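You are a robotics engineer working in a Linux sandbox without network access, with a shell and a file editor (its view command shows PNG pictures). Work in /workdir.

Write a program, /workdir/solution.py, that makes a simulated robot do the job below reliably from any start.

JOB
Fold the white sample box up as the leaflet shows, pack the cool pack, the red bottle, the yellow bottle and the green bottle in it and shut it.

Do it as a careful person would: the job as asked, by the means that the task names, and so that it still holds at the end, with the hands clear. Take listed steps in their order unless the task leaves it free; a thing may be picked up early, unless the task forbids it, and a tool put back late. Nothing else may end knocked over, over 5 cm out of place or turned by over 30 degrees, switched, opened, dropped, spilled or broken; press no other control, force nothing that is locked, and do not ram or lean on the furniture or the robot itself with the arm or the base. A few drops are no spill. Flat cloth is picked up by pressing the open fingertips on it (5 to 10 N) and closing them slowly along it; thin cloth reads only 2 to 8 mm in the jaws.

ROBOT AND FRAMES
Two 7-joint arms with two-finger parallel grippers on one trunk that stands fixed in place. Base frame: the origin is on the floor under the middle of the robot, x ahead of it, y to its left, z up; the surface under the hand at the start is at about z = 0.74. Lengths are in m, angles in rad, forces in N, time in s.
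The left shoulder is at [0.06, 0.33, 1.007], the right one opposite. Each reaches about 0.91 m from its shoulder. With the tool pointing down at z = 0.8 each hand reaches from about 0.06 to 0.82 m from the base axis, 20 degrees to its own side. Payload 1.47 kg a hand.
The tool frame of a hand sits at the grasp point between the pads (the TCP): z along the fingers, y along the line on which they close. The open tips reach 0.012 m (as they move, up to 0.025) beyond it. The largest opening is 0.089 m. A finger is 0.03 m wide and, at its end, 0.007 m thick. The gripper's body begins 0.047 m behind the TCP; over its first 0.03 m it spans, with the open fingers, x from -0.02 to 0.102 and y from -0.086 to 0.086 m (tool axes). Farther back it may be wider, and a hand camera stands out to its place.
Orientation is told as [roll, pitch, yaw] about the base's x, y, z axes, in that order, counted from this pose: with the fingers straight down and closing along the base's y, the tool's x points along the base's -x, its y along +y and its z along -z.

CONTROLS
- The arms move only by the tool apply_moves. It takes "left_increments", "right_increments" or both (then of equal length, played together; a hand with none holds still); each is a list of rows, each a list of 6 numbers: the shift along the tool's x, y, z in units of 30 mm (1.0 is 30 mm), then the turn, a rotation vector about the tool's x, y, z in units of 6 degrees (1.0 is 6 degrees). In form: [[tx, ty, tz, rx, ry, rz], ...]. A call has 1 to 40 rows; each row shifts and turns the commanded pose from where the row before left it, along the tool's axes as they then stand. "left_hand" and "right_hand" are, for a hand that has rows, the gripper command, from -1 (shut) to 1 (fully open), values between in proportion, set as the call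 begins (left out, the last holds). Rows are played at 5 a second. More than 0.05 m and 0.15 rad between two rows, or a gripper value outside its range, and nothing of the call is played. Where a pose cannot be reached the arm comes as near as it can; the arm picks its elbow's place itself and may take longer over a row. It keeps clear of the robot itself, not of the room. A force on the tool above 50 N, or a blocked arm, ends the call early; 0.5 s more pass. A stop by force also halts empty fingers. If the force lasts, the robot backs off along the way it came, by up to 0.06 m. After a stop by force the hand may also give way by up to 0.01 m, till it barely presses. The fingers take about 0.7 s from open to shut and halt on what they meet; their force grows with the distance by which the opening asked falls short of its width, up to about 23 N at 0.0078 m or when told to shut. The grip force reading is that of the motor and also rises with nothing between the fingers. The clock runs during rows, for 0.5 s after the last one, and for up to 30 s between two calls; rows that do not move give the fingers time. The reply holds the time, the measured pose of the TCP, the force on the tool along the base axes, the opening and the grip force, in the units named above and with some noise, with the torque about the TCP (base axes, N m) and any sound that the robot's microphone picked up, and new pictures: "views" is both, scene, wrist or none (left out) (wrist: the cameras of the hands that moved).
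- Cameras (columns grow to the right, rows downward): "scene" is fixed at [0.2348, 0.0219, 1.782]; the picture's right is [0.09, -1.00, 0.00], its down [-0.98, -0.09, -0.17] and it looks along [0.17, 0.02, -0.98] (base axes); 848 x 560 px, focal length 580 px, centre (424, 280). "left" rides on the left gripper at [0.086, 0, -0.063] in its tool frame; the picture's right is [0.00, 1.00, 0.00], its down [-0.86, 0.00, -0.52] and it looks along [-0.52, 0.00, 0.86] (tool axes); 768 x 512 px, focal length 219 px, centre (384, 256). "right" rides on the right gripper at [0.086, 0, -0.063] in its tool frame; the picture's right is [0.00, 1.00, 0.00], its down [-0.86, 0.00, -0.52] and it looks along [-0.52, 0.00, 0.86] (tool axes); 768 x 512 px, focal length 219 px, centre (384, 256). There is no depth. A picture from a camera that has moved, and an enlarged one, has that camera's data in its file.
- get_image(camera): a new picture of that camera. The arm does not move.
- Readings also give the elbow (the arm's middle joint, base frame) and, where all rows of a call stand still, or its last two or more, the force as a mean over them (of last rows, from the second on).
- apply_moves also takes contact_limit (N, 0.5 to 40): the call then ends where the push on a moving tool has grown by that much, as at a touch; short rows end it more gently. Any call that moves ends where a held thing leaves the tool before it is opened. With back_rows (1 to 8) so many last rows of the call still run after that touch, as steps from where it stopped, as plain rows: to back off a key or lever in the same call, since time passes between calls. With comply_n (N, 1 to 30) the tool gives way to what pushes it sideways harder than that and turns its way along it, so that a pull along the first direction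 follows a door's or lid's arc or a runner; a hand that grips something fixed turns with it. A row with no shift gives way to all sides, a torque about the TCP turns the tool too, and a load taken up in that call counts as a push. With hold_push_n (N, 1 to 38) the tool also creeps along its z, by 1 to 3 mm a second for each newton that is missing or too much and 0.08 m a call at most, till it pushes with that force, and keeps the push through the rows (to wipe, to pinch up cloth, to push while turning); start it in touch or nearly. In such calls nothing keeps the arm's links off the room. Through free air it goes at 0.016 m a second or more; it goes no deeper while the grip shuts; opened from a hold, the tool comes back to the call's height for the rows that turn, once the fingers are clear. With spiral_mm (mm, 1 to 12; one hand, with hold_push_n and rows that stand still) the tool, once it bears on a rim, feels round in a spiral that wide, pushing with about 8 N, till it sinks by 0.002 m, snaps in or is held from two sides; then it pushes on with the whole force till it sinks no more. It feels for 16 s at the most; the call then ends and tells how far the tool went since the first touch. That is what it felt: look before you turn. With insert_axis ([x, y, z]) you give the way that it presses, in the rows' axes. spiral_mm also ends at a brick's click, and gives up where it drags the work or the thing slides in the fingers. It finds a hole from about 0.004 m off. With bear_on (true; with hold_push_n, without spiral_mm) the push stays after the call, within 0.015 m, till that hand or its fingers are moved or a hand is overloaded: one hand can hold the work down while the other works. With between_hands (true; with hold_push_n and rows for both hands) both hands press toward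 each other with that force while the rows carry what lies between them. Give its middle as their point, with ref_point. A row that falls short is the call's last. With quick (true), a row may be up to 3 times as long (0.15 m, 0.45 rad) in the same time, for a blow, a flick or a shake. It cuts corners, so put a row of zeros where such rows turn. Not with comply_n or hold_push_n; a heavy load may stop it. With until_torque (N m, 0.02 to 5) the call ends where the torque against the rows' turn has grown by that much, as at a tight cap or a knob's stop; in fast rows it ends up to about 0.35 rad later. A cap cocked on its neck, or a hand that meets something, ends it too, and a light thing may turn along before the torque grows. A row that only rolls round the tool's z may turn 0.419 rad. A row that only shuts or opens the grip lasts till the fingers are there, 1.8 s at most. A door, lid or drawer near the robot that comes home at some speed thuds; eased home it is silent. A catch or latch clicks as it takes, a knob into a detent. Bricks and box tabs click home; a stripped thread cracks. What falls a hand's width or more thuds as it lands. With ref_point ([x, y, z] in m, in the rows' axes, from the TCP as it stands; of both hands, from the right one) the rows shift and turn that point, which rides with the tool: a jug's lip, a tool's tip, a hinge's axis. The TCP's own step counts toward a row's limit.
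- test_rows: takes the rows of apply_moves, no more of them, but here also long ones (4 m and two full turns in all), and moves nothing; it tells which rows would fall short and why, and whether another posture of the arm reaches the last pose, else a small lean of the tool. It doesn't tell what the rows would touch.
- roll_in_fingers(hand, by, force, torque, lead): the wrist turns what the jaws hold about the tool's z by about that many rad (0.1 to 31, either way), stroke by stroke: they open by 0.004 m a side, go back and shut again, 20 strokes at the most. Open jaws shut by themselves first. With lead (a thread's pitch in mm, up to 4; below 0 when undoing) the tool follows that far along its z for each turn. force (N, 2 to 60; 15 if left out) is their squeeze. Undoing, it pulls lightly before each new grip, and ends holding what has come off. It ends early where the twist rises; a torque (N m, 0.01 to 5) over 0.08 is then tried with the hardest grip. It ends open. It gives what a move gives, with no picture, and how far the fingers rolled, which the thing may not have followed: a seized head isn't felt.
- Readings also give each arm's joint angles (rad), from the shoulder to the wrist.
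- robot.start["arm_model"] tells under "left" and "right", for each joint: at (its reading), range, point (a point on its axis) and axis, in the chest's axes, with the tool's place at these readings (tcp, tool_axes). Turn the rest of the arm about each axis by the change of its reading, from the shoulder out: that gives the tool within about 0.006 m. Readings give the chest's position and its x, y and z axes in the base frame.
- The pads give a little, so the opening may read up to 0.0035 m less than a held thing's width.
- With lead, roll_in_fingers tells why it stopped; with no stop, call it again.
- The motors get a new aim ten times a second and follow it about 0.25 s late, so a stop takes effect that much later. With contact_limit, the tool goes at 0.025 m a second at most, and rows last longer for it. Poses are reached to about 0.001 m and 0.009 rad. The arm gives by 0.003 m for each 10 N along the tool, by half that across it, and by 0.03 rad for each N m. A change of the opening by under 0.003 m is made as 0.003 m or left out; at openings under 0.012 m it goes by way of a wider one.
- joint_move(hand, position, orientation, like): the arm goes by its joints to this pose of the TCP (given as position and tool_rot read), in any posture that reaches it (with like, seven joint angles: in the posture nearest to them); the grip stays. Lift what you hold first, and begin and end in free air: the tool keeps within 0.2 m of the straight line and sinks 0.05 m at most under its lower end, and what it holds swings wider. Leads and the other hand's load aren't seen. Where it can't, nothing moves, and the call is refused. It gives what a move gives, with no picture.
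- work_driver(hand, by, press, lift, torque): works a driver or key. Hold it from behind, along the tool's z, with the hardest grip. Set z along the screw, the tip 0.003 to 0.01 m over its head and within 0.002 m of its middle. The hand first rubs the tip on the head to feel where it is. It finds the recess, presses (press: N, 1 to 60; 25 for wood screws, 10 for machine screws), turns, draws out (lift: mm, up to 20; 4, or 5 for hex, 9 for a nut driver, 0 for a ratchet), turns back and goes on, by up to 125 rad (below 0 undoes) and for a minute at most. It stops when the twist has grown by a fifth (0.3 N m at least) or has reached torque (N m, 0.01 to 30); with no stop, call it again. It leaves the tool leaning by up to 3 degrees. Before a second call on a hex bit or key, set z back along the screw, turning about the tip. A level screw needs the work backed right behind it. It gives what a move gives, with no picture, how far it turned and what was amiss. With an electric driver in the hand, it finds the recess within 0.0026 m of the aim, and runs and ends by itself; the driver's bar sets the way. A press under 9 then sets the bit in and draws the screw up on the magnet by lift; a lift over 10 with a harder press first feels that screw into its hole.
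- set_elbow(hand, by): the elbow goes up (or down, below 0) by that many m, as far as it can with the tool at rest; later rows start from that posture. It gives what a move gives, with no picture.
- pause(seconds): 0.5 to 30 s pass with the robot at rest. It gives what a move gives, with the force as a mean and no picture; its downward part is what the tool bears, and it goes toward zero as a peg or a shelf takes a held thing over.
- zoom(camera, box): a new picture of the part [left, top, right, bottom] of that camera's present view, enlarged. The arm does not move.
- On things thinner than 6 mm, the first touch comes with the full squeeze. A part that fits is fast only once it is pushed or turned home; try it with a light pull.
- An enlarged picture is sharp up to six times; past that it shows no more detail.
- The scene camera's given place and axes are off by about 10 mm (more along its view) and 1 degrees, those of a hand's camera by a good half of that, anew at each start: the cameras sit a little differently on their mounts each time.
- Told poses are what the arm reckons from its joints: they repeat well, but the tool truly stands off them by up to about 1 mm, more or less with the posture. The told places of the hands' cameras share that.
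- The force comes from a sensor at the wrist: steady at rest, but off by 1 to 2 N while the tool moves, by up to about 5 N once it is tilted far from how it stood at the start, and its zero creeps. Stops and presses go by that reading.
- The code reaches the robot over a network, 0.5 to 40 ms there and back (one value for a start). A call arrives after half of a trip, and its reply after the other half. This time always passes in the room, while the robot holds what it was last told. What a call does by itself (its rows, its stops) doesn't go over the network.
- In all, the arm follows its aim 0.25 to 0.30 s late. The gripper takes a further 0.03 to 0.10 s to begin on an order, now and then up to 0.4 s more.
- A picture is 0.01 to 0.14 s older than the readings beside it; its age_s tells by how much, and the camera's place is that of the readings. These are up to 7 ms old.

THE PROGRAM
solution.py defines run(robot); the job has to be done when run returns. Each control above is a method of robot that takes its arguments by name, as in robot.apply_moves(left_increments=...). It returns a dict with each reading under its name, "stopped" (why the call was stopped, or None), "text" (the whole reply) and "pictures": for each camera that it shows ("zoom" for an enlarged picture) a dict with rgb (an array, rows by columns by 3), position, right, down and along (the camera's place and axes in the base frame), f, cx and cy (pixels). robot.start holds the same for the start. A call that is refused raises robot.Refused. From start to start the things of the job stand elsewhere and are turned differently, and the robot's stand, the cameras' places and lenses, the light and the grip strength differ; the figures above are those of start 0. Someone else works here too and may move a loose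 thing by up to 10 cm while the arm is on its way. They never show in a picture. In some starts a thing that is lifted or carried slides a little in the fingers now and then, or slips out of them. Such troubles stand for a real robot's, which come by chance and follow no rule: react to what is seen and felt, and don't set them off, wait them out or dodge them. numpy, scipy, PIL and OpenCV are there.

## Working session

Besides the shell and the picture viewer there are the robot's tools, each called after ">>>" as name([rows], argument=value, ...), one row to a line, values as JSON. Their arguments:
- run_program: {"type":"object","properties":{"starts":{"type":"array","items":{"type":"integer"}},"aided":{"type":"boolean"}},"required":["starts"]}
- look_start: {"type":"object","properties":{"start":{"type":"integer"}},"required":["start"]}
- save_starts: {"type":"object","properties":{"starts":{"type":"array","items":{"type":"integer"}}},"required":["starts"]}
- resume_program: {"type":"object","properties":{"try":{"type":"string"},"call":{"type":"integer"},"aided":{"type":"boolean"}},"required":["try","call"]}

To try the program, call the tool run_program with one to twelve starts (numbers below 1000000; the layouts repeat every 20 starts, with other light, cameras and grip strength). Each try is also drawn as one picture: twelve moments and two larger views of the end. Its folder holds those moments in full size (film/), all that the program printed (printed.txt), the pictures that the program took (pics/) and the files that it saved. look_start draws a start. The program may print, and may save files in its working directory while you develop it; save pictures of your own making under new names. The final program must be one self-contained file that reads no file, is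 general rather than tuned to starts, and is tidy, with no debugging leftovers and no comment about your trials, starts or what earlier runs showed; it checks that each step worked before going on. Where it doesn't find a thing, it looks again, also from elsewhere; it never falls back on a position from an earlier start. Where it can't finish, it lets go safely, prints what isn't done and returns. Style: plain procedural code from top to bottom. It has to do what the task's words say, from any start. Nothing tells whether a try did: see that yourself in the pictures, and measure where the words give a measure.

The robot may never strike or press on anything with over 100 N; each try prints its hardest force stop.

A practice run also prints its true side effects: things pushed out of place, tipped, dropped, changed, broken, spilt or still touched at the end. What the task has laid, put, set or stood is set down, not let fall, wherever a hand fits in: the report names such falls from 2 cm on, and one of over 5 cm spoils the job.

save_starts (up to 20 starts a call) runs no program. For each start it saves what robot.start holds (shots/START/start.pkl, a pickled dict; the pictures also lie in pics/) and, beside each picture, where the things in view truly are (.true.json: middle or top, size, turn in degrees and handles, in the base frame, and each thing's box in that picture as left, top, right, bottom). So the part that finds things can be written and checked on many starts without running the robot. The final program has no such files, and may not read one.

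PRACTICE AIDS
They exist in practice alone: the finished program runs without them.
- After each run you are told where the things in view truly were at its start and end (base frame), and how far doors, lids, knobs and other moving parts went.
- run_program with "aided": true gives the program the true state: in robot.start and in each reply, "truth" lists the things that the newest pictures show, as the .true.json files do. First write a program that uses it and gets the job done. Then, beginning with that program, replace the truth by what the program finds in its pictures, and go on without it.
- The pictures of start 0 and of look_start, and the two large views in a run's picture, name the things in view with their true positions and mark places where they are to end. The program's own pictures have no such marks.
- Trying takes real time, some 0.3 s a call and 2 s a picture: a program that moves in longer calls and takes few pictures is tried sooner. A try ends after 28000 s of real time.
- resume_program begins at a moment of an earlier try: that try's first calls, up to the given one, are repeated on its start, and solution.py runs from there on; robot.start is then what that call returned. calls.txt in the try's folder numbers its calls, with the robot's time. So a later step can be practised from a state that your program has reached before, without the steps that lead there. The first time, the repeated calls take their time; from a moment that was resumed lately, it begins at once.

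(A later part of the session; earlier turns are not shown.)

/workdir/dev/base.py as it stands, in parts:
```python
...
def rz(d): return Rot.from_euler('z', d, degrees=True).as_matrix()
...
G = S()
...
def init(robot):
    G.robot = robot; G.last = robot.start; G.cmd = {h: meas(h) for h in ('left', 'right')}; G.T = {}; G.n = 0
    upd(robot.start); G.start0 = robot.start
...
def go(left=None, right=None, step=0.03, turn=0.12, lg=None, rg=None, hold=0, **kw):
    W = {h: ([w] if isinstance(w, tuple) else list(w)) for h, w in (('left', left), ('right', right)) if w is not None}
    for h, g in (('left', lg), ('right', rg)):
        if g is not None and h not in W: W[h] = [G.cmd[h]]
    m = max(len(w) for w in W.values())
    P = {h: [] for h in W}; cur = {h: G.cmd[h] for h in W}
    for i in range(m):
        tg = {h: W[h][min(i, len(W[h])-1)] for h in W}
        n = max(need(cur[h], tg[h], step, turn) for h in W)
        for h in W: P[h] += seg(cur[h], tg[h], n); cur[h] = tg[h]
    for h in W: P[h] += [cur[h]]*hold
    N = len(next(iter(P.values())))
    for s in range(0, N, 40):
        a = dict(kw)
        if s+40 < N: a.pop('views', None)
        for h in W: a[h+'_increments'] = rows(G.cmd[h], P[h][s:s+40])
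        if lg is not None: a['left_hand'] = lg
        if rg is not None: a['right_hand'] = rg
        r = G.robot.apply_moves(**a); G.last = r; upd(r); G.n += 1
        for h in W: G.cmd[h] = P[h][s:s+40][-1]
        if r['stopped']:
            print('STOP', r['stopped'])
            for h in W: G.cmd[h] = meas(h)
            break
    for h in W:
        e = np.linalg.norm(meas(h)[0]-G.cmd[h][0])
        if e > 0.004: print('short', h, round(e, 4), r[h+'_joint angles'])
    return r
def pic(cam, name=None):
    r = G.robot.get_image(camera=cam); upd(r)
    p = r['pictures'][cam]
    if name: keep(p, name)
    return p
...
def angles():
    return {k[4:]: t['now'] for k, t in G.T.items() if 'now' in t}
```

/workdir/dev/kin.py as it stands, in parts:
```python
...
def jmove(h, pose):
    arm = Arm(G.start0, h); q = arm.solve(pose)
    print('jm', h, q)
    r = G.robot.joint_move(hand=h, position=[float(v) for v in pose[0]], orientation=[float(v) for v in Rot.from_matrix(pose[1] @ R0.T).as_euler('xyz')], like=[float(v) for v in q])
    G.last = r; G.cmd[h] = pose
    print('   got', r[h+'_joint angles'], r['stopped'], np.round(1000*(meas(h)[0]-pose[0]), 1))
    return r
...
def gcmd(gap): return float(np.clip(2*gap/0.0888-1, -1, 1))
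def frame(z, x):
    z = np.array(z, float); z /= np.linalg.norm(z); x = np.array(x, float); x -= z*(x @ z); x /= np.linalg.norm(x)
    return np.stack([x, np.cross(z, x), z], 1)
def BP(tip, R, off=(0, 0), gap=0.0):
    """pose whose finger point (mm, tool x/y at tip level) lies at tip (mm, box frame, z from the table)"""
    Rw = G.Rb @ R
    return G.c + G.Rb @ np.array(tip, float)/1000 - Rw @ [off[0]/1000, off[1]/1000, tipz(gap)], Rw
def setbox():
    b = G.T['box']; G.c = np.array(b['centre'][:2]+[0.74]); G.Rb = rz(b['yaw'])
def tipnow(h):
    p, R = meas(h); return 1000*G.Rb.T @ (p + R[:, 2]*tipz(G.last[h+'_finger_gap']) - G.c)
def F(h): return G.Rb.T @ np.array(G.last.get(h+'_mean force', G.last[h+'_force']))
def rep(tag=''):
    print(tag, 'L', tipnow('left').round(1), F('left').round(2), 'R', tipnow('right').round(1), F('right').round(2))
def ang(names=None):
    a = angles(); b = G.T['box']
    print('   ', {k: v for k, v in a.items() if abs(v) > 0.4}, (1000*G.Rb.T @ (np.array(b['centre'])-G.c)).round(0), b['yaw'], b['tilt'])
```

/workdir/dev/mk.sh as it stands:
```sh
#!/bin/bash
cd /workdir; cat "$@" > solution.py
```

>>> resume_program(try="runs/007_start13", call=21, aided=true)

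```text
start 13: the program ran to its end; ended at 54 s after 15 calls; force stops 0; side effects: lab box is still touched; picture: runs/008_start13/film.png
truly, at the start (base frame, m): white sample box middle [0.38, 0.171, 0.741], turned -113.0 degrees; cool pack middle [0.46, -0.122, 0.758], turned 43.0 degrees; white sample box inside top [0.382, 0.171, 0.743], turned -113.0 degrees; red bottle middle [0.417, -0.243, 0.763], turned 43.0 degrees; yellow bottle middle [0.376, -0.199, 0.763], turned 43.0 degrees; green bottle middle [0.336, -0.155, 0.763], turned 43.0 degrees; white sample board middle [0.416, -0.163, 0.744], turned 43.0 degrees; white sample box back wall middle [0.464, 0.136, 0.741], turned to -0.0 degrees (shut 90.0, open 0.0); white sample box left back ear middle [0.509, 0.246, 0.741], turned to 0.0 degrees (shut 90.0, open 0.0); white sample box lid middle [0.543, 0.104, 0.741], turned to 0.0 degrees (shut 90.0, open 0.0); white sample box left side middle [0.426, 0.28, 0.741], turned to 0.0 degrees (shut 90.0, open 0.0); white sample box right back ear middle [0.418, 0.028, 0.741], turned to 0.0 degrees (shut 90.0, open 0.0); white sample box right side middle [0.335, 0.062, 0.741], turned to 0.0 degrees (shut 90.0, open 0.0); white sample box front wall middle [0.297, 0.206, 0.741], turned to -0.0 degrees (shut 90.0, open 0.0); white sample box left lid wing middle [0.587, 0.202, 0.741], turned to 0.0 degrees (shut 90.0, open 0.0); white sample box right lid wing middle [0.504, 0.003, 0.741], turned to 0.0 degrees (shut 90.0, open 0.0)
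truly, at the end (base frame, m): white sample box middle [0.381, 0.172, 0.741], turned -113.0 degrees; cool pack middle [0.46, -0.122, 0.758], turned 43.0 degrees; white sample box inside top [0.383, 0.171, 0.743], turned -113.0 degrees; red bottle middle [0.417, -0.243, 0.763], turned 43.0 degrees; yellow bottle middle [0.376, -0.199, 0.763], turned 43.0 degrees; green bottle middle [0.336, -0.155, 0.763], turned 43.0 degrees; white sample box right side middle [0.336, 0.063, 0.742], turned to 0.6 degrees (shut 90.0, open 0.0); white sample box left side middle [0.427, 0.281, 0.741], turned to 0.0 degrees (shut 90.0, open 0.0); white sample box back wall middle [0.465, 0.137, 0.741], turned to 0.0 degrees (shut 90.0, open 0.0); white sample box front wall middle [0.297, 0.207, 0.742], turned to 0.0 degrees (shut 90.0, open 0.0); white sample box right front ear middle [0.25, 0.099, 0.742], turned to 0.0 degrees (shut 90.0, open 0.0); white sample box right back ear middle [0.419, 0.029, 0.742], turned to 0.0 degrees (shut 90.0, open 0.0); white sample box left back ear middle [0.51, 0.246, 0.741], turned to 0.0 degrees (shut 90.0, open 0.0); white sample box left front ear middle [0.341, 0.317, 0.742], turned to 0.0 degrees (shut 90.0, open 0.0); white sample box wall top middle [0.274, 0.216, 0.742], turned to -0.0 degrees (shut 90.0, open 0.0); white sample box inner wall middle [0.252, 0.226, 0.742], turned to -0.0 degrees (shut 90.0, open 0.0)
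truly, parts that move: white sample box back wall turns from 90 (shut) to 0 (open) degrees: -0 at the start, -0 to -0 on the way, 0 at the end; white sample box left back ear turns from 90 (shut) to 0 (open) degrees: 0 at the start, 0 to 0 on the way, 0 at the end; white sample box lid turns from 90 (shut) to 0 (open) degrees: 0 at the start, 0 to 0 on the way, 0 at the end; white sample box left side turns from 90 (shut) to 0 (open) degrees: 0 at the start, 0 to 0 on the way, 0 at the end; white sample box right back ear turns from 90 (shut) to 0 (open) degrees: 0 at the start, 0 to 0 on the way, 0 at the end; white sample box right side turns from 90 (shut) to 0 (open) degrees: 0 at the start, 0 to 4.5 on the way, 0.6 at the end; white sample box front wall turns from 90 (shut) to 0 (open) degrees: -0 at the start, -0 to -0 on the way, 0 at the end; white sample box left lid wing turns from 90 (shut) to 0 (open) degrees: 0 at the start, 0 to 0 on the way, 0 at the end
short left 0.0042 [0.199, 0.15, -0.023, 2.543, 0.705, 0.677, -0.833]
press L [-29.2   0.1   3.9] [-1.1  -2.28 12.58] R [145.9  -0.5   0.7] [ 0.51  0.17 -0.03]
x 0.7 L [-29.3   0.2   3.9] [-1.07 -2.25 12.58] R [145.6  -0.1   0.6] [ 1.27 -0.83 -0.15]
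x 1.4 L [-29.3   0.2   3.9] [-1.11 -2.21 12.55] R [145.4   0.1   0.4] [ 3.1  -0.79  0.66]
x 2 L [-29.3   0.2   4. ] [-1.11 -2.15 12.51] R [145.4   0.1   0.4] [ 3.12 -0.72  0.66]
th 3 L [-29.3   0.2   4. ] [-1.2  -2.17 12.52] R [145.    0.    1.5] [ 3.8   0.17 -0.76]
th 6 L [-29.3   0.3   4. ] [-1.22 -2.15 12.48] R [145.1   0.2   3.9] [ 2.86 -0.55 -1.15]
    {'right side': 4.5} [0. 0. 1.] -113.0 0
th 10 L [-29.3   0.3   3.9] [-1.13 -2.1  12.52] R [142.9  -0.1   7.8] [-0.15 -0.08 -0.2 ]
th 15 L [-29.3   0.3   3.9] [-1.1  -2.09 12.52] R [142.7   0.4  11. ] [-0.19 -0.14 -0.35]
    {'right side': 0.6} [0. 0. 1.] -113.0 0
th 20 L [-29.3   0.3   4. ] [-1.07 -2.12 12.5 ] R [141.6  -0.6  14.6] [-0.22 -0.29  0.27]
th 30 L [-29.3   0.3   4. ] [-1.04 -2.07 12.47] R [139.   -0.2  20.5] [-0.21 -0.23 -0.09]
    {'right side': 0.6} [0. 0. 1.] -113.0 0
th 45 L [-29.4   0.3   3.9] [-0.75 -2.9  14.17] R [132.1  -0.2  29.7] [ 0.08 -0.06 -0.2 ]
    {'right side': 0.6} [0. 0. 1.] -113.0 0
```

```bash
cd /workdir; cat > dev/e4.py <<'E'
def run(robot):
    init(robot); G.c = np.array([0.381, 0.172, 0.74]); G.Rb = rz(-113)
    RL = frame([0.45, 0, -1], [0, 1, 0]); RR = frame([0, 0, -1], [0, 1, 0])
    p, R = G.cmd['left']
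    go(left=(p-[0, 0, 0.008], R), step=0.002, hold=3); rep('press')
    x0 = tipnow('right')[0]; z0 = 0.4
    for d in (2, 4):
        go(right=BP([x0-d, 0, z0], RR), hold=2); rep(f'x {d}')
    for th in (4, 8, 14, 20, 30, 45, 60):
        t = np.radians(th); pre = 4
        go(right=BP([x0-pre+43*(np.cos(t)-1)+1.5*np.sin(t), 0, z0+43*np.sin(t)*(0.95)], RR), step=0.002, hold=2); rep(f'th {th}')
        if th in (14, 30, 60): pic('scene'); ang()
    go(right=BP([165, 0, 30], RR), step=0.01, hold=2); pic('scene'); ang()
E
dev/mk.sh dev/base.py dev/kin.py dev/e4.py; sed -i 's/if e > 0.004: print/if e > 0.012: print/' dev/base.py
```

```text
(no output)
```

>>> resume_program(try="runs/007_start13", call=21, aided=true)

```text
start 13: the program ran to its end; ended at 54 s after 15 calls; force stops 0; side effects: lab box is still touched; picture: runs/009_start13/film.png
truly, at the start (base frame, m): white sample box middle [0.38, 0.171, 0.741], turned -113.0 degrees; cool pack middle [0.46, -0.122, 0.758], turned 43.0 degrees; white sample box inside top [0.382, 0.171, 0.743], turned -113.0 degrees; red bottle middle [0.417, -0.243, 0.763], turned 43.0 degrees; yellow bottle middle [0.376, -0.199, 0.763], turned 43.0 degrees; green bottle middle [0.336, -0.155, 0.763], turned 43.0 degrees; white sample board middle [0.416, -0.163, 0.744], turned 43.0 degrees; white sample box back wall middle [0.464, 0.136, 0.741], turned to -0.0 degrees (shut 90.0, open 0.0); white sample box left back ear middle [0.509, 0.246, 0.741], turned to 0.0 degrees (shut 90.0, open 0.0); white sample box lid middle [0.543, 0.104, 0.741], turned to 0.0 degrees (shut 90.0, open 0.0); white sample box left side middle [0.426, 0.28, 0.741], turned to 0.0 degrees (shut 90.0, open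 0.0); white sample box right back ear middle [0.418, 0.028, 0.741], turned to 0.0 degrees (shut 90.0, open 0.0); white sample box right side middle [0.335, 0.062, 0.741], turned to 0.0 degrees (shut 90.0, open 0.0); white sample box front wall middle [0.297, 0.206, 0.741], turned to -0.0 degrees (shut 90.0, open 0.0); white sample box left lid wing middle [0.587, 0.202, 0.741], turned to 0.0 degrees (shut 90.0, open 0.0); white sample box right lid wing middle [0.504, 0.003, 0.741], turned to 0.0 degrees (shut 90.0, open 0.0)
truly, at the end (base frame, m): white sample box middle [0.382, 0.172, 0.741], turned -113.0 degrees; cool pack middle [0.46, -0.122, 0.758], turned 43.0 degrees; white sample box inside top [0.383, 0.171, 0.743], turned -113.0 degrees; red bottle middle [0.417, -0.243, 0.763], turned 43.0 degrees; yellow bottle middle [0.376, -0.199, 0.763], turned 43.0 degrees; green bottle middle [0.336, -0.155, 0.763], turned 43.0 degrees; white sample box right side middle [0.336, 0.063, 0.742], turned to 0.0 degrees (shut 90.0, open 0.0); white sample box left side middle [0.427, 0.281, 0.742], turned to 0.0 degrees (shut 90.0, open 0.0); white sample box back wall middle [0.465, 0.137, 0.741], turned to 0.0 degrees (shut 90.0, open 0.0); white sample box front wall middle [0.298, 0.207, 0.742], turned to 0.0 degrees (shut 90.0, open 0.0); white sample box right front ear middle [0.25, 0.099, 0.742], turned to 0.0 degrees (shut 90.0, open 0.0); white sample box right back ear middle [0.419, 0.028, 0.742], turned to 0.0 degrees (shut 90.0, open 0.0); white sample box left back ear middle [0.51, 0.246, 0.742], turned to 0.0 degrees (shut 90.0, open 0.0); white sample box left front ear middle [0.341, 0.316, 0.742], turned to 0.0 degrees (shut 90.0, open 0.0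); white sample box wall top middle [0.275, 0.216, 0.742], turned to -0.0 degrees (shut 90.0, open 0.0); white sample box inner wall middle [0.252, 0.226, 0.742], turned to -0.0 degrees (shut 90.0, open 0.0)
truly, parts that move: white sample box back wall turns from 90 (shut) to 0 (open) degrees: -0 at the start, -0 to -0 on the way, 0 at the end; white sample box left back ear turns from 90 (shut) to 0 (open) degrees: 0 at the start, 0 to 0 on the way, 0 at the end; white sample box lid turns from 90 (shut) to 0 (open) degrees: 0 at the start, 0 to 0 on the way, -0 at the end; white sample box left side turns from 90 (shut) to 0 (open) degrees: 0 at the start, 0 to 0 on the way, 0 at the end; white sample box right back ear turns from 90 (shut) to 0 (open) degrees: 0 at the start, 0 to 0 on the way, 0 at the end; white sample box right side turns from 90 (shut) to 0 (open) degrees: 0 at the start, 0 to 9.2 on the way, 0 at the end; white sample box front wall turns from 90 (shut) to 0 (open) degrees: -0 at the start, -0 to -0 on the way, 0 at the end; white sample box left lid wing turns from 90 (shut) to 0 (open) degrees: 0 at the start, 0 to 0 on the way, 0 at the end
short left 0.007 [0.199, 0.154, -0.024, 2.541, 0.705, 0.679, -0.833]
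press L [-29.2   0.1   3.8] [-1.92 -5.99 20.06] R [145.8  -0.6   0.7] [0.5  0.19 0.  ]
x 2 L [-29.2   0.1   3.8] [-1.99 -5.94 20.05] R [145.4  -0.6   0.6] [ 2.97 -0.88  1.  ]
x 4 L [-29.3   0.2   3.7] [-2.14 -5.8  19.9 ] R [145.   -0.7   0.6] [ 7.64 -0.7   3.73]
th 4 L [-29.4   0.3   3.7] [-2.11 -5.8  20.01] R [145.   -0.7   1.2] [ 5.21  0.63 -0.58]
short right 0.0041 [0.918, 0.305, 0.03, 2.304, -0.016, 0.536, 1.365]
th 8 L [-29.4   0.3   3.7] [-2.15 -5.67 19.9 ] R [144.8  -0.6   3.6] [ 4.91  0.76 -0.78]
short right 0.0046 [0.916, 0.298, 0.031, 2.299, -0.016, 0.55, 1.363]
th 14 L [-29.4   0.4   3.7] [-2.2  -5.53 19.81] R [144.5  -0.4   7.3] [ 5.17 -0.24 -2.09]
    {'right side': 9.2} [0. 0. 1.] -113.0 0
th 20 L [-29.4   0.5   3.7] [-2.08 -5.38 19.83] R [139.8  -0.5  14.2] [-0.09  0.06  0.02]
th 30 L [-29.4   0.5   3.7] [-2.02 -5.32 19.81] R [136.3  -0.3  20.8] [-0.15 -0.17 -0.4 ]
    {} [0. 0. 1.] -113.0 0
th 45 L [-29.4   0.7   3.7] [-1.96 -5.24 19.73] R [130.1   0.   29.2] [-0.21  0.01  0.03]
th 60 L [-29.4   0.7   3.7] [-1.92 -5.14 19.69] R [121.6  -0.3  36.2] [ 0.19 -0.18  0.12]
    {} [0. 0. 1.] -113.0 0
    {} [-0.  1.  1.] -113.0 0
```

```bash
cd /workdir; cat > dev/e4.py <<'E'
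def run(robot):
    init(robot); G.c = np.array([0.381, 0.172, 0.74]); G.Rb = rz(-113)
    RL = frame([0.45, 0, -1], [0, 1, 0]); RR = frame([0, 0, -1], [0, 1, 0])
    p, R = G.cmd['left']
    go(left=(p-[0, 0, 0.011], R), step=0.002, hold=3); rep('press')
    x0 = tipnow('right')[0]; z0 = 0.4; pre = 9
    def tr(tag):
        t = tipnow('right'); f = -F('right'); d = np.array([t[0]-(x0-43), t[2]-0.5-1.5]); a = np.arctan2(d[1], d[0])
        print(tag, t.round(1), 'r %.1f a %.1f' % (np.hypot(*d), np.degrees(a)), 'rad %.2f tan %.2f' % (f[0]*np.cos(a)+f[2]*np.sin(a), -f[0]*np.sin(a)+f[2]*np.cos(a)), 'L', tipnow('left').round(1), F('left').round(1), G.last['right_finger_gap'], G.last['right_tool_rot'])
    for d in (4, pre):
        go(right=BP([x0-d, 0, z0], RR), hold=2); tr(f'x {d}')
    for th in (4, 8, 12, 16, 20, 25, 30, 37, 45, 52, 60, 70):
        t = np.radians(th)
        go(right=BP([x0-43+(43-pre)*np.cos(t)+1.5*np.sin(t), 0, z0+2+(43-pre*0.7)*np.sin(t)], RR), step=0.002, hold=2); tr(f'th {th}')
        if th in (16, 30, 70): pic('scene'); ang()
    go(right=BP([165, 0, 30], RR), step=0.01, hold=2); pic('scene'); ang()
E
dev/mk.sh dev/base.py dev/kin.py dev/e4.py
```

```text
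(no output)
```

>>> resume_program(try="runs/007_start13", call=21, aided=true)

```text
start 13: the program ran to its end; ended at 60 s after 20 calls; force stops 0; side effects: lab box is still touched; picture: runs/010_start13/film.png
truly, at the start (base frame, m): white sample box middle [0.38, 0.171, 0.741], turned -113.0 degrees; cool pack middle [0.46, -0.122, 0.758], turned 43.0 degrees; white sample box inside top [0.382, 0.171, 0.743], turned -113.0 degrees; red bottle middle [0.417, -0.243, 0.763], turned 43.0 degrees; yellow bottle middle [0.376, -0.199, 0.763], turned 43.0 degrees; green bottle middle [0.336, -0.155, 0.763], turned 43.0 degrees; white sample board middle [0.416, -0.163, 0.744], turned 43.0 degrees; white sample box back wall middle [0.464, 0.136, 0.741], turned to -0.0 degrees (shut 90.0, open 0.0); white sample box left back ear middle [0.509, 0.246, 0.741], turned to 0.0 degrees (shut 90.0, open 0.0); white sample box lid middle [0.543, 0.104, 0.741], turned to 0.0 degrees (shut 90.0, open 0.0); white sample box left side middle [0.426, 0.28, 0.741], turned to 0.0 degrees (shut 90.0, open 0.0); white sample box right back ear middle [0.418, 0.028, 0.741], turned to 0.0 degrees (shut 90.0, open 0.0); white sample box right side middle [0.335, 0.062, 0.741], turned to 0.0 degrees (shut 90.0, open 0.0); white sample box front wall middle [0.297, 0.206, 0.741], turned to -0.0 degrees (shut 90.0, open 0.0); white sample box left lid wing middle [0.587, 0.202, 0.741], turned to 0.0 degrees (shut 90.0, open 0.0); white sample box right lid wing middle [0.504, 0.003, 0.741], turned to 0.0 degrees (shut 90.0, open 0.0)
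truly, at the end (base frame, m): white sample box middle [0.383, 0.173, 0.741], turned -113.0 degrees; cool pack middle [0.46, -0.122, 0.758], turned 43.0 degrees; white sample box inside top [0.385, 0.172, 0.743], turned -113.0 degrees; red bottle middle [0.417, -0.243, 0.763], turned 43.0 degrees; yellow bottle middle [0.376, -0.199, 0.763], turned 43.0 degrees; green bottle middle [0.336, -0.155, 0.763], turned 43.0 degrees; white sample box right side middle [0.339, 0.067, 0.752], turned to 30.3 degrees (shut 90.0, open 0.0); white sample box left side middle [0.429, 0.282, 0.742], turned to 0.0 degrees (shut 90.0, open 0.0); white sample box back wall middle [0.467, 0.138, 0.741], turned to 0.0 degrees (shut 90.0, open 0.0); white sample box front wall middle [0.299, 0.208, 0.742], turned to 0.0 degrees (shut 90.0, open 0.0); white sample box right front ear middle [0.253, 0.103, 0.752], turned to 0.0 degrees (shut 90.0, open 0.0); white sample box right back ear middle [0.422, 0.032, 0.752], turned to 0.0 degrees (shut 90.0, open 0.0); white sample box left back ear middle [0.512, 0.247, 0.742], turned to 0.0 degrees (shut 90.0, open 0.0); white sample box left front ear middle [0.343, 0.318, 0.742], turned to 0.0 degrees (shut 90.0, open 0.0); white sample box wall top middle [0.276, 0.218, 0.742], turned to -0.0 degrees (shut 90.0, open 0.0); white sample box inner wall middle [0.254, 0.227, 0.742], turned to -0.0 degrees (shut 90.0, open 0.0)
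truly, parts that move: white sample box back wall turns from 90 (shut) to 0 (open) degrees: -0 at the start, -0 to -0 on the way, 0 at the end; white sample box left back ear turns from 90 (shut) to 0 (open) degrees: 0 at the start, 0 to 0 on the way, 0 at the end; white sample box lid turns from 90 (shut) to 0 (open) degrees: 0 at the start, 0 to 0 on the way, -0 at the end; white sample box left side turns from 90 (shut) to 0 (open) degrees: 0 at the start, 0 to 0 on the way, 0 at the end; white sample box right back ear turns from 90 (shut) to 0 (open) degrees: 0 at the start, 0 to 0 on the way, 0 at the end; white sample box right side turns from 90 (shut) to 0 (open) degrees: 0 at the start, 0 to 64.4 on the way, 30.3 at the end; white sample box front wall turns from 90 (shut) to 0 (open) degrees: -0 at the start, -0 to -0 on the way, 0 at the end; white sample box left lid wing turns from 90 (shut) to 0 (open) degrees: 0 at the start, 0 to 0 on the way, 0 at the end
press L [-29.3   0.2   3.5] [ 0.38 -8.43 30.61] R [145.9  -0.8   0.8] [ 0.26 -0.01  0.03]
x 4 [145.   -0.8   0.5] r 42.1 a -2.1 rad -5.93 tan -2.76 L [-29.3   0.2   3.5] [ 0.2 -8.4 30.8] 0.0 [0.002, -0.002, 2.739]
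x 9 [143.4  -0.4   0.5] r 40.6 a -2.1 rad -11.66 tan -6.53 L [-30.4   0.9   3.2] [-1.9 -8.  30.2] 0.0 [0.009, -0.002, 2.737]
th 4 [143.3  -0.4   1.4] r 40.4 a -0.9 rad -9.01 tan 0.18 L [-30.6   0.9   3.2] [-2.4 -8.4 30.5] 0.0 [0.011, -0.002, 2.737]
th 8 [143.   -0.4   4.6] r 40.2 a 3.7 rad -8.41 tan 1.22 L [-30.6   1.1   3.2] [-2.5 -8.2 30.4] 0.0 [0.011, -0.002, 2.737]
th 12 [142.6  -0.1   6.9] r 40.0 a 7.0 rad -8.09 tan 2.40 L [-30.7   1.2   3.2] [-2.5 -8.1 30.3] 0.0 [0.011, -0.002, 2.737]
th 16 [142.2   0.1   9.2] r 39.9 a 10.4 rad -7.45 tan 3.40 L [-30.8   1.3   3.2] [-2.6 -7.9 30.2] 0.0 [0.011, -0.002, 2.737]
    {'right side': 11.7} [-2.  1.  1.] -113.0 0
th 20 [141.8   0.1  10.7] r 39.9 a 12.6 rad -7.72 tan 3.92 L [-30.6   1.4   3.2] [-2.7 -7.9 30.2] 0.0 [0.012, -0.002, 2.736]
th 25 [140.3  -0.3  14.8] r 39.5 a 18.9 rad -7.75 tan 4.02 L [-30.6   1.4   3.3] [-2.8 -7.8 30. ] 0.0 [0.01, -0.002, 2.736]
th 30 [139.5   0.1  17.1] r 39.6 a 22.4 rad -7.98 tan 4.26 L [-30.7   1.5   3.3] [-2.9 -7.7 30. ] 0.0 [0.01, -0.002, 2.736]
    {'right side': 22.5} [-2.  1.  1.] -113.0 0
th 37 [136.9   0.2  21.7] r 39.3 a 30.0 rad -7.55 tan 4.33 L [-30.8   1.5   3.3] [-3.  -7.5 29.9] 0.0 [0.01, -0.002, 2.736]
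th 45 [133.7   0.   26.4] r 39.3 a 38.4 rad -8.25 tan 4.38 L [-30.8   1.6   3.2] [-3.  -7.4 29.7] 0.0 [0.009, -0.002, 2.736]
th 52 [129.5   0.2  30.7] r 39.2 a 47.1 rad -8.97 tan 4.38 L [-30.9   1.7   3.2] [-3.1 -7.3 29.6] 0.0 [0.007, -0.002, 2.736]
th 60 [125.    0.1  34.9] r 39.6 a 56.1 rad -9.45 tan 4.55 L [-30.9   1.7   3.2] [-3.2 -7.2 29.5] 0.0 [0.005, -0.002, 2.737]
th 70 [118.    0.1  39.3] r 40.2 a 68.0 rad -8.39 tan 4.34 L [-31.    1.8   3.2] [-3.2 -7.1 29.5] 0.0 [-0.002, -0.002, 2.737]
    {'right side': 64.4} [-2.  1.  1.] -113.0 0
    {'right side': 30.3} [-2.  1.  1.] -113.0 0
```

```bash
cd /workdir; tail -3 runs/010_start13/calls.txt; cat > dev/e4.py <<'E'
def run(robot):
    init(robot); G.c = np.array([0.383, 0.173, 0.74]); G.Rb = rz(-113)
    RL = frame([0.45, 0, -1], [0, 1, 0]); RR = frame([0, 0, -1], [0, 1, 0])
    p, R = G.cmd['left']
    go(left=(p-[0, 0, 0.008], R), step=0.002, hold=3); rep('press')
    def at(th, r=32):
        t = np.radians(th)
        if th < 90: return BP([96.5+43*np.cos(t)+1.5*np.sin(t)+7, 0, min(r, 43*np.sin(t)-8)], RR)
        return BP([96.5+r*np.cos(t)+1.5*np.sin(t)+7, 0, 1.5+r*np.sin(t)-1.5*np.cos(t)], RR)
    def a(): pic('scene'); return angles()['right side']
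    go(right=BP([160, 0, 8], RR))
    for top in (90, 110, 130, 150, 130):
        go(right=[at(t) for t in range(30, top+1, 10)], step=0.005, hold=2); rep(f'top {top}'); print('  held', a())
        go(right=at(top-10), step=0.005, hold=2); rep(f'   -10'); print('  held', a())
        go(right=[at(t) for t in range(top-10, 29, -10)]+[BP([160, 0, 8], RR)], step=0.01); print('  free', a())
        robot.pause(seconds=10); print('  10 s', a())
    for i in range(3): robot.pause(seconds=30); print('  30 s', a())
E
dev/mk.sh dev/base.py dev/kin.py dev/e4.py
```

```text
39 58.4 s get_image
40 60.3 s apply_moves
41 60.4 s get_image
```

>>> resume_program(try="runs/010_start13", call=41, aided=true)

```text
start 13: the program ran to its end; ended at 255 s after 48 calls; force stops 1, the hardest at 51 N; side effects: lab box is still touched; picture: runs/011_start13/film.png
truly, at the start (base frame, m): white sample box middle [0.38, 0.171, 0.741], turned -113.0 degrees; cool pack middle [0.46, -0.122, 0.758], turned 43.0 degrees; white sample box inside top [0.382, 0.171, 0.743], turned -113.0 degrees; red bottle middle [0.417, -0.243, 0.763], turned 43.0 degrees; yellow bottle middle [0.376, -0.199, 0.763], turned 43.0 degrees; green bottle middle [0.336, -0.155, 0.763], turned 43.0 degrees; white sample board middle [0.416, -0.163, 0.744], turned 43.0 degrees; white sample box back wall middle [0.464, 0.136, 0.741], turned to -0.0 degrees (shut 90.0, open 0.0); white sample box left back ear middle [0.509, 0.246, 0.741], turned to 0.0 degrees (shut 90.0, open 0.0); white sample box lid middle [0.543, 0.104, 0.741], turned to 0.0 degrees (shut 90.0, open 0.0); white sample box left side middle [0.426, 0.28, 0.741], turned to 0.0 degrees (shut 90.0, open 0.0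); white sample box right back ear middle [0.418, 0.028, 0.741], turned to 0.0 degrees (shut 90.0, open 0.0); white sample box right side middle [0.335, 0.062, 0.741], turned to 0.0 degrees (shut 90.0, open 0.0); white sample box front wall middle [0.297, 0.206, 0.741], turned to -0.0 degrees (shut 90.0, open 0.0); white sample box left lid wing middle [0.587, 0.202, 0.741], turned to 0.0 degrees (shut 90.0, open 0.0); white sample box right lid wing middle [0.504, 0.003, 0.741], turned to 0.0 degrees (shut 90.0, open 0.0)
truly, at the end (base frame, m): white sample box middle [0.385, 0.173, 0.741], turned -113.0 degrees; cool pack middle [0.46, -0.122, 0.758], turned 43.0 degrees; white sample box inside top [0.386, 0.173, 0.743], turned -113.0 degrees; green bottle middle [0.336, -0.155, 0.763], turned 43.0 degrees; white sample box right side middle [0.344, 0.08, 0.762], turned to 75.6 degrees (shut 90.0, open 0.0); white sample box left side middle [0.431, 0.282, 0.742], turned to 0.0 degrees (shut 90.0, open 0.0); white sample box back wall middle [0.468, 0.138, 0.741], turned to 0.0 degrees (shut 90.0, open 0.0); white sample box front wall middle [0.301, 0.209, 0.742], turned to 0.0 degrees (shut 90.0, open 0.0); white sample box right back ear middle [0.427, 0.044, 0.762], turned to -1.3 degrees (shut 90.0, open 0.0); white sample box right front ear middle [0.259, 0.116, 0.762], turned to -1.3 degrees (shut 90.0, open 0.0); white sample box left back ear middle [0.514, 0.247, 0.742], turned to 0.0 degrees (shut 90.0, open 0.0); white sample box left front ear middle [0.345, 0.318, 0.742], turned to 0.0 degrees (shut 90.0, open 0.0); white sample box wall top middle [0.278, 0.219, 0.742], turned to -0.0 degrees (shut 90.0, open 0.0); white sample box inner wall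 middle [0.256, 0.228, 0.742], turned to -0.0 degrees (shut 90.0, open 0.0); white sample box lid middle [0.547, 0.104, 0.741], turned to -0.0 degrees (shut 90.0, open 0.0); white sample box right lid wing middle [0.507, 0.004, 0.742], turned to 0.0 degrees (shut 90.0, open 0.0)
truly, parts that move: white sample box back wall turns from 90 (shut) to 0 (open) degrees: -0 at the start, -0 to -0 on the way, 0 at the end; white sample box left back ear turns from 90 (shut) to 0 (open) degrees: 0 at the start, 0 to 0 on the way, 0 at the end; white sample box lid turns from 90 (shut) to 0 (open) degrees: 0 at the start, 0 to 0 on the way, -0 at the end; white sample box left side turns from 90 (shut) to 0 (open) degrees: 0 at the start, 0 to 0 on the way, 0 at the end; white sample box right back ear turns from 90 (shut) to 0 (open) degrees: 0 at the start, -8.8 to 0 on the way, -1.3 at the end; white sample box right side turns from 90 (shut) to 0 (open) degrees: 0 at the start, 0 to 138.8 on the way, 75.6 at the end; white sample box front wall turns from 90 (shut) to 0 (open) degrees: -0 at the start, -0 to -0 on the way, 0 at the end; white sample box left lid wing turns from 90 (shut) to 0 (open) degrees: 0 at the start, 0 to 0 on the way, 0 at the end
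STOP stopped in row 6 (left hand): the force on the tool passed its limit at 51 N (the readings are from after the stop); the commanded pose is now the measured one
press L [-30.5   0.8   4.5] [ -1.18 -14.4   49.49] R [166.2  -1.9  29.6] [-0.05 -0.24 -0.25]
top 90 L [-31.3   1.5   4.7] [-2.89 -1.21  7.16] R [107.    0.2  32.7] [ 3.23 -0.15  0.37]
  held 92.2
   -10 L [-31.3   1.5   4.7] [-2.84 -1.13  7.15] R [112.7   0.5  32.3] [ 2.43 -0.22  0.97]
  held 84.4
  free 46.2
  10 s 46.2
top 110 L [-30.9   1.7   4.7] [-2.22 -0.66  6.91] R [95.1  0.  31.6] [ 3.28  0.38 -0.35]
  held 110.2
   -10 L [-30.9   1.7   4.7] [-2.21 -0.59  6.89] R [99.8  0.2 32.8] [ 2.26 -0.53 -0.62]
  held 102.7
  free 56.2
  10 s 56.2
top 130 L [-30.8   1.9   4.6] [-2.15 -0.27  6.66] R [85.   0.1 27. ] [3.2  0.02 0.48]
  held 126.2
   -10 L [-30.8   1.9   4.6] [-2.13 -0.23  6.63] R [89.6 -0.1 30.7] [ 2.08 -0.71  0.16]
  held 117.9
  free 65.7
  10 s 65.7
top 150 L [-30.6   1.8   4.8] [-1.9  -0.07  6.54] R [78.1  0.3 21.9] [5.88 0.75 6.36]
  held 138.8
   -10 L [-30.6   1.7   4.7] [-1.93 -0.11  6.55] R [80.3  0.2 23.8] [1.86 0.48 1.35]
  held 134.6
  free 75.7
  10 s 75.7
top 130 L [-30.7   1.8   4.7] [-1.87  0.05  6.16] R [85.1  0.2 27.9] [ 1.67 -0.41  1.19]
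  held 125.9
   -10 L [-30.7   1.8   4.7] [-1.89  0.01  6.16] R [89.9  0.1 30.5] [ 1.69 -0.24  0.48]
  held 117.7
  free 75.7
  10 s 75.7
  30 s 75.6
  30 s 75.6
  30 s 75.6
```

```bash
cd /workdir; cat > dev/ortho.py <<'E'
import numpy as np,pickle,cv2,json
from PIL import Image
def ortho(P,s=330):
    xs=np.arange(1.1,0.0,-1/s); ys=np.arange(0.9,-0.5,-1/s)
    Y,X=np.meshgrid(ys,xs); W=np.stack([X,Y,0*X+0.74],-1)
    d=W-P['position']; z=d@P['along']
    u=P['cx']+P['f']*(d@P['right'])/z; v=P['cy']+P['f']*(d@P['down'])/z
    u[z<0.01]=-9
    return cv2.remap(P['rgb'],u.astype('f4'),v.astype('f4'),cv2.INTER_LINEAR)
out=[]
for i in range(20):
    s=pickle.load(open(f'shots/{i}/start.pkl','rb'))
    o=ortho(s['pictures']['left']).copy()
    o=(255*(o/255.)**0.7).astype('u1')
    for x in (0.2,0.4,0.6,0.8): o[int((1.1-x)*330),::4]=(255,0,0)
    for y in (-0.2,0,0.2,0.4,0.6): o[::4,int((0.9-y)*330)]=(255,0,0) if y else (0,0,255)
    cv2.putText(o,str(i),(5,25),0,0.9,(0,255,0),2)
    out.append(o)
Image.fromarray(np.vstack([np.hstack(out[r*4:r*4+4]) for r in range(5)])).save('/tmp/m.png')
E
python3 dev/ortho.py
```

```text
(no output)
```

View /tmp/m.png

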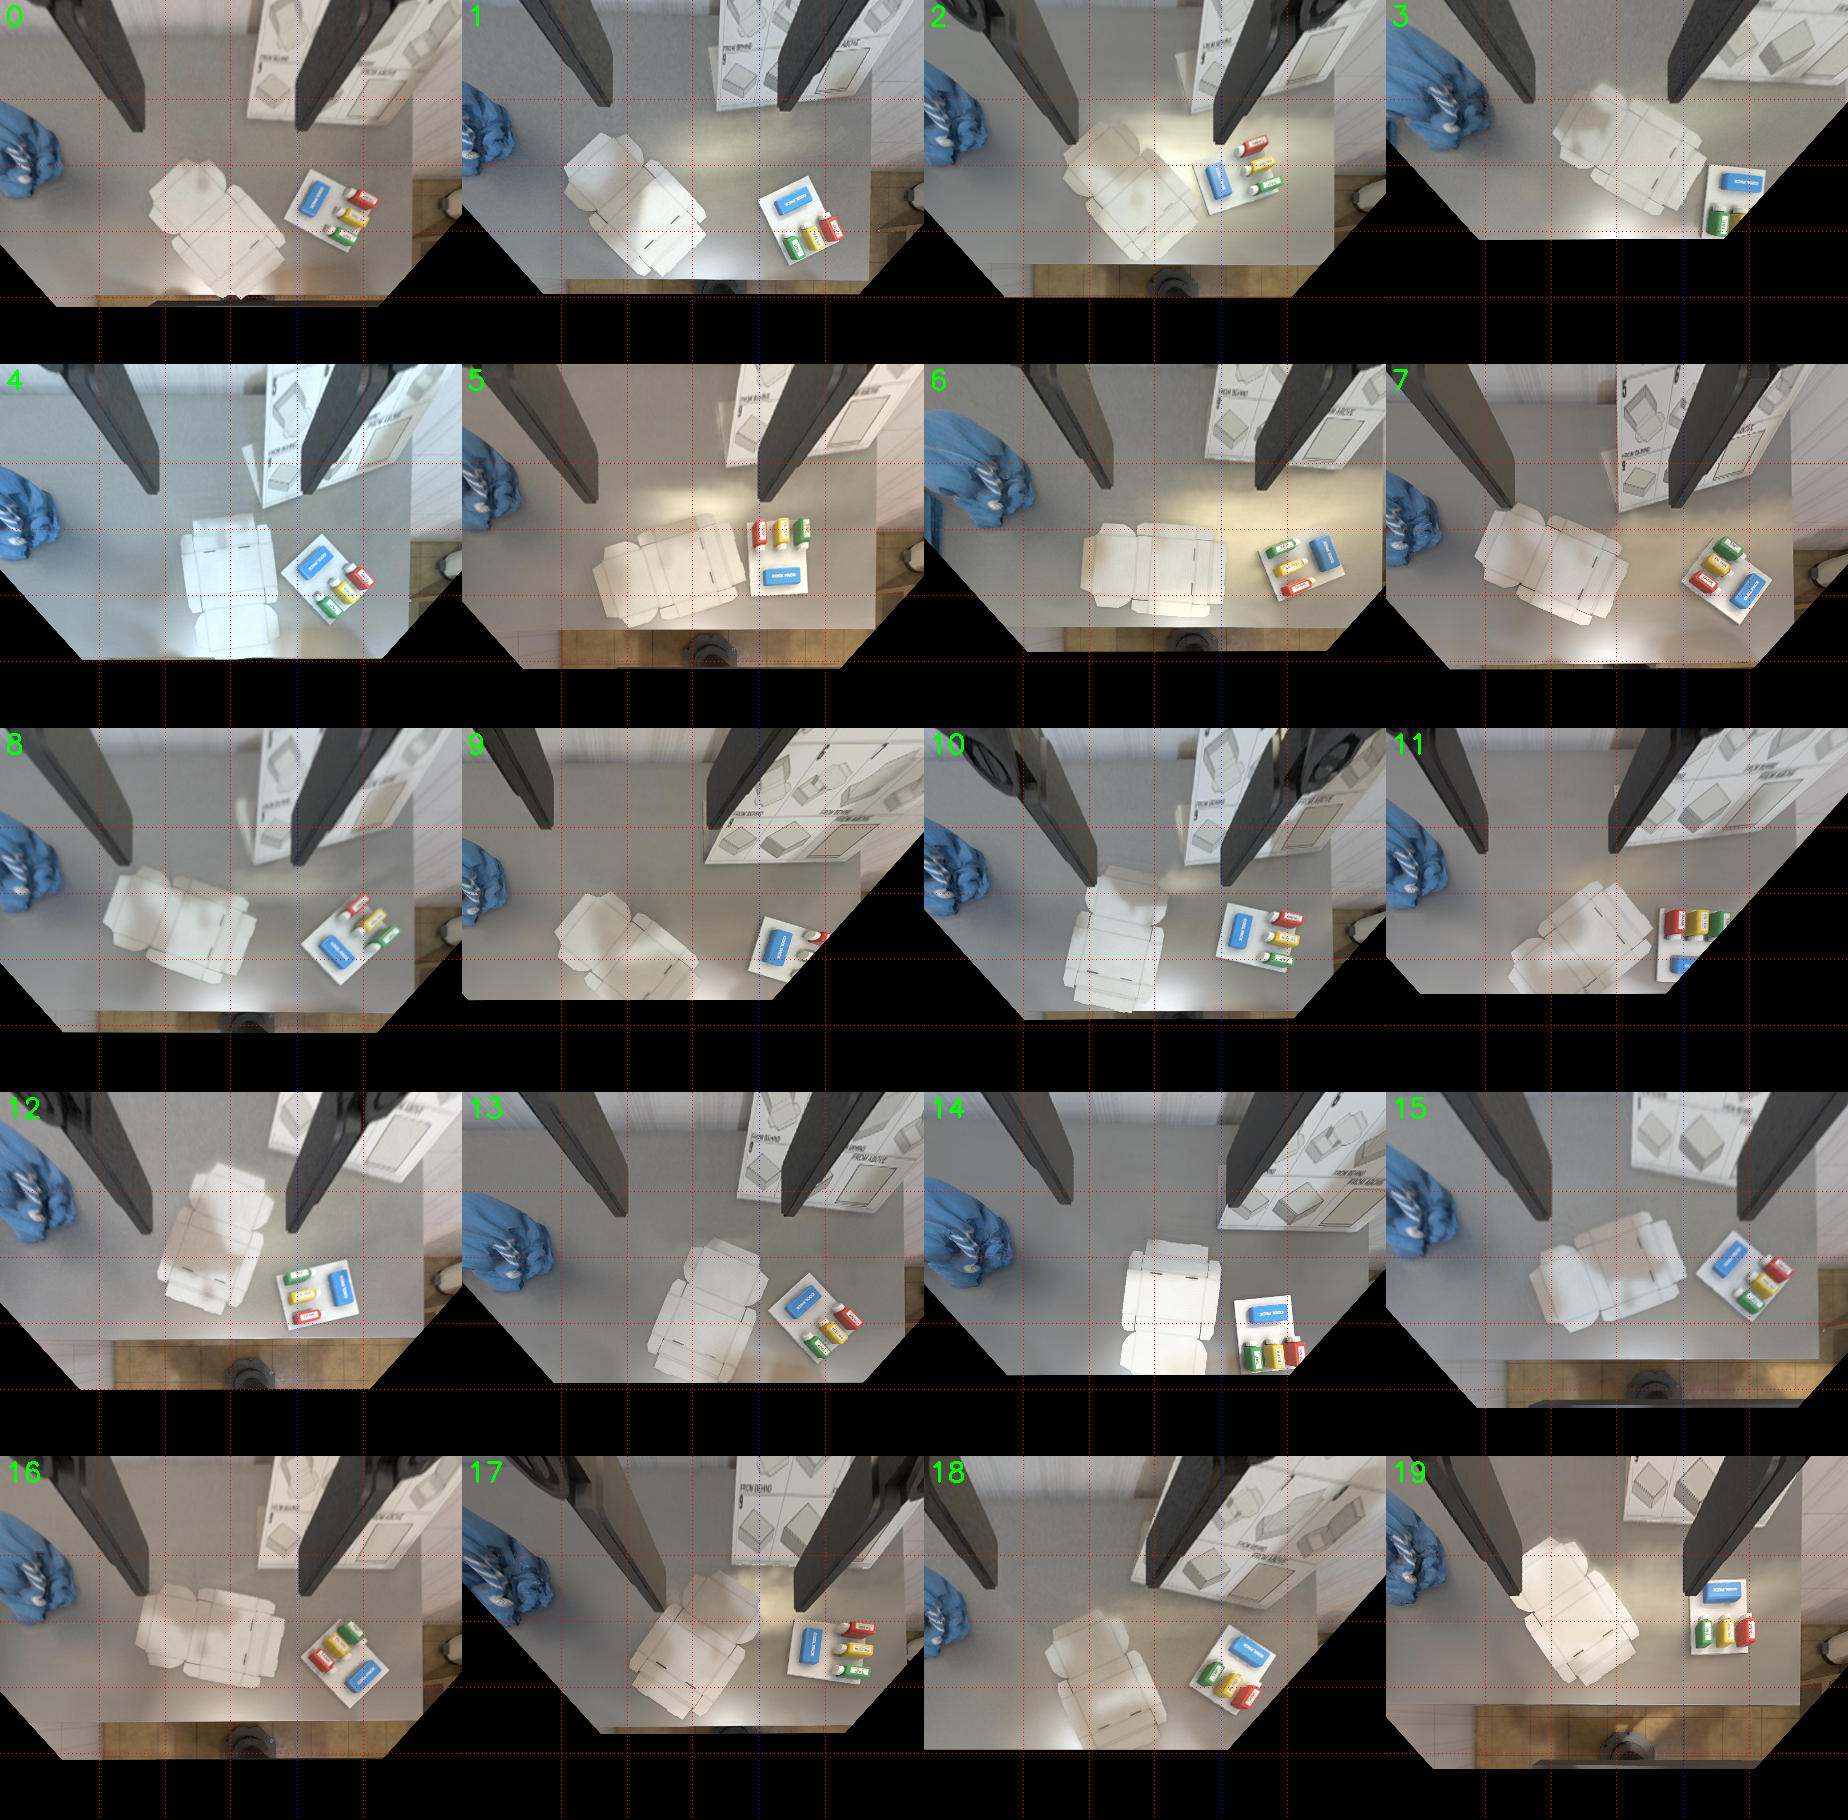

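```bash
cd /workdir; cat > dev/ops.py <<'E'
UP = np.array([0, 0, 1.0])
def unit(v): v = np.array(v, float); return v/np.linalg.norm(v)
def axrot(a, d): return Rot.from_rotvec(unit(a)*np.radians(d)).as_matrix()
def mv(h, w, **kw): return go(**{h: w}, **kw)
def grip(h, gap, hold=4, **kw): return go(**{h[0]+'g': gcmd(gap)}, hold=hold, **kw)
def other(h): return 'left' if h == 'right' else 'right'
def look(tag='', cam='scene', name=None):
    pic(cam, name); print(tag, end=' '); ang()
def press(h, xy, R, force=25, z=3.0):
    low = 15*abs(R[2, 0]) + 7*abs(R[2, 1])
    mv(h, BP([*xy, z+low+12], R))
    mv(h, BP([*xy, z+low-force/3.0], R), step=0.004, hold=2)
    print('press', h, tipnow(h).round(1), F(h).round(1))
def rise(h, dz=0.1):
    p, R = G.cmd[h]; mv(h, (p+[0, 0, dz], R))
def lift(h, R, hinge, out, L, force, upto, half=7, dth=7):
    hinge = np.array(hinge, float); out = np.array(out, float)
    e = hinge + out*(L+half); e[2] = 0
    mv(h, [BP(e+out*10+UP*15, R), BP(e+out*10+UP*4, R)])
    mv(h, BP(e+out*8-UP*0.3, R), step=0.002, hold=2); f0 = F(h); z0 = tipnow(h)[2]
    print('table', tipnow(h).round(1), f0.round(1))
    c = e - out*force/2.0 - UP*0.3
    mv(h, BP(c, R), step=0.003, hold=2)
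    for i in range(30):
        t = tipnow(h); f = -F(h); d = t - out*half - hinge; a = np.arctan2(d[2]+1.0, d @ out)
        er = out*np.cos(a) + UP*np.sin(a); et = -out*np.sin(a) + UP*np.cos(a)
        print('  a %.1f r %.1f rad %.1f tan %.1f' % (np.degrees(a), d @ er, -f @ er, f @ et), (c-t).round(1))
        if np.degrees(a) > upto: break
        if i > 1 and -f @ er < 1.5: print('slipped'); break
        c = c - er*np.clip((force + f @ er)/2.0, -2, 3)
        if -f @ er > 0.6*force:
            da = np.radians(dth); c = c + L*(np.sin(da)*et - (1-np.cos(da))*er) + axrot(np.cross(out, UP), dth) @ (c-t) - (c-t)
        mv(h, BP(c, R), step=0.003, hold=2)
    t = tipnow(h)
    mv(h, [BP(t+out*10+UP*3, R), BP(e+out*12+UP*(t[2]+3), R)], step=0.01)
def side(s, w):
    h = other(w); out = np.array([s, 0, 0.0])
    RH = frame([0.45*s, 0, -1], [0, 1, 0]); RW = frame([0, 0, -1], [0, 1, 0])
    go(**{h: BP([-20*s, 0, 90], RH), w: BP([160*s, 0, 90], RW)})
    press(h, [-20*s, 0], RH, 28)
    lift(w, RW, [96.5*s, 0, 1.5], out, 43, 11, 50)
    def at(th, r=32):
        t = np.radians(th)
        if th < 90: return BP([s*(96.5+43*np.cos(t)+1.5*np.sin(t)+7), 0, min(r, 43*np.sin(t)-9)], RW)
        return BP([s*(96.5+r*np.cos(t)+1.5*np.sin(t)+7), 0, 1.5+r*np.sin(t)-1.5*np.cos(t)], RW)
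    mv(w, BP([160*s, 0, 4], RW))
    mv(w, [at(t) for t in range(20, 151, 10)], step=0.008, hold=2); rep('top'); look('held')
    mv(w, [BP([105*s, 0, 55], RW), BP([130*s, 0, 90], RW)]); rise(h); look('free')
E
cat > dev/e5.py <<'E'
def run(robot):
    init(robot); setbox()
    RL = frame([0.45, 0, -1], [0, 1, 0]); RR = frame([0, 0, -1], [0, 1, 0])
    jmove('left', BP([-100, 0, 150], RL)); jmove('right', BP([170, 0, 150], RR))
    go(lg=-1, rg=-1, hold=3)
    side(1, 'right'); setbox()
    side(-1, 'left'); setbox()
    print(G.n)
E
dev/mk.sh dev/base.py dev/kin.py dev/ops.py dev/e5.py
```

```text
(no output)
```

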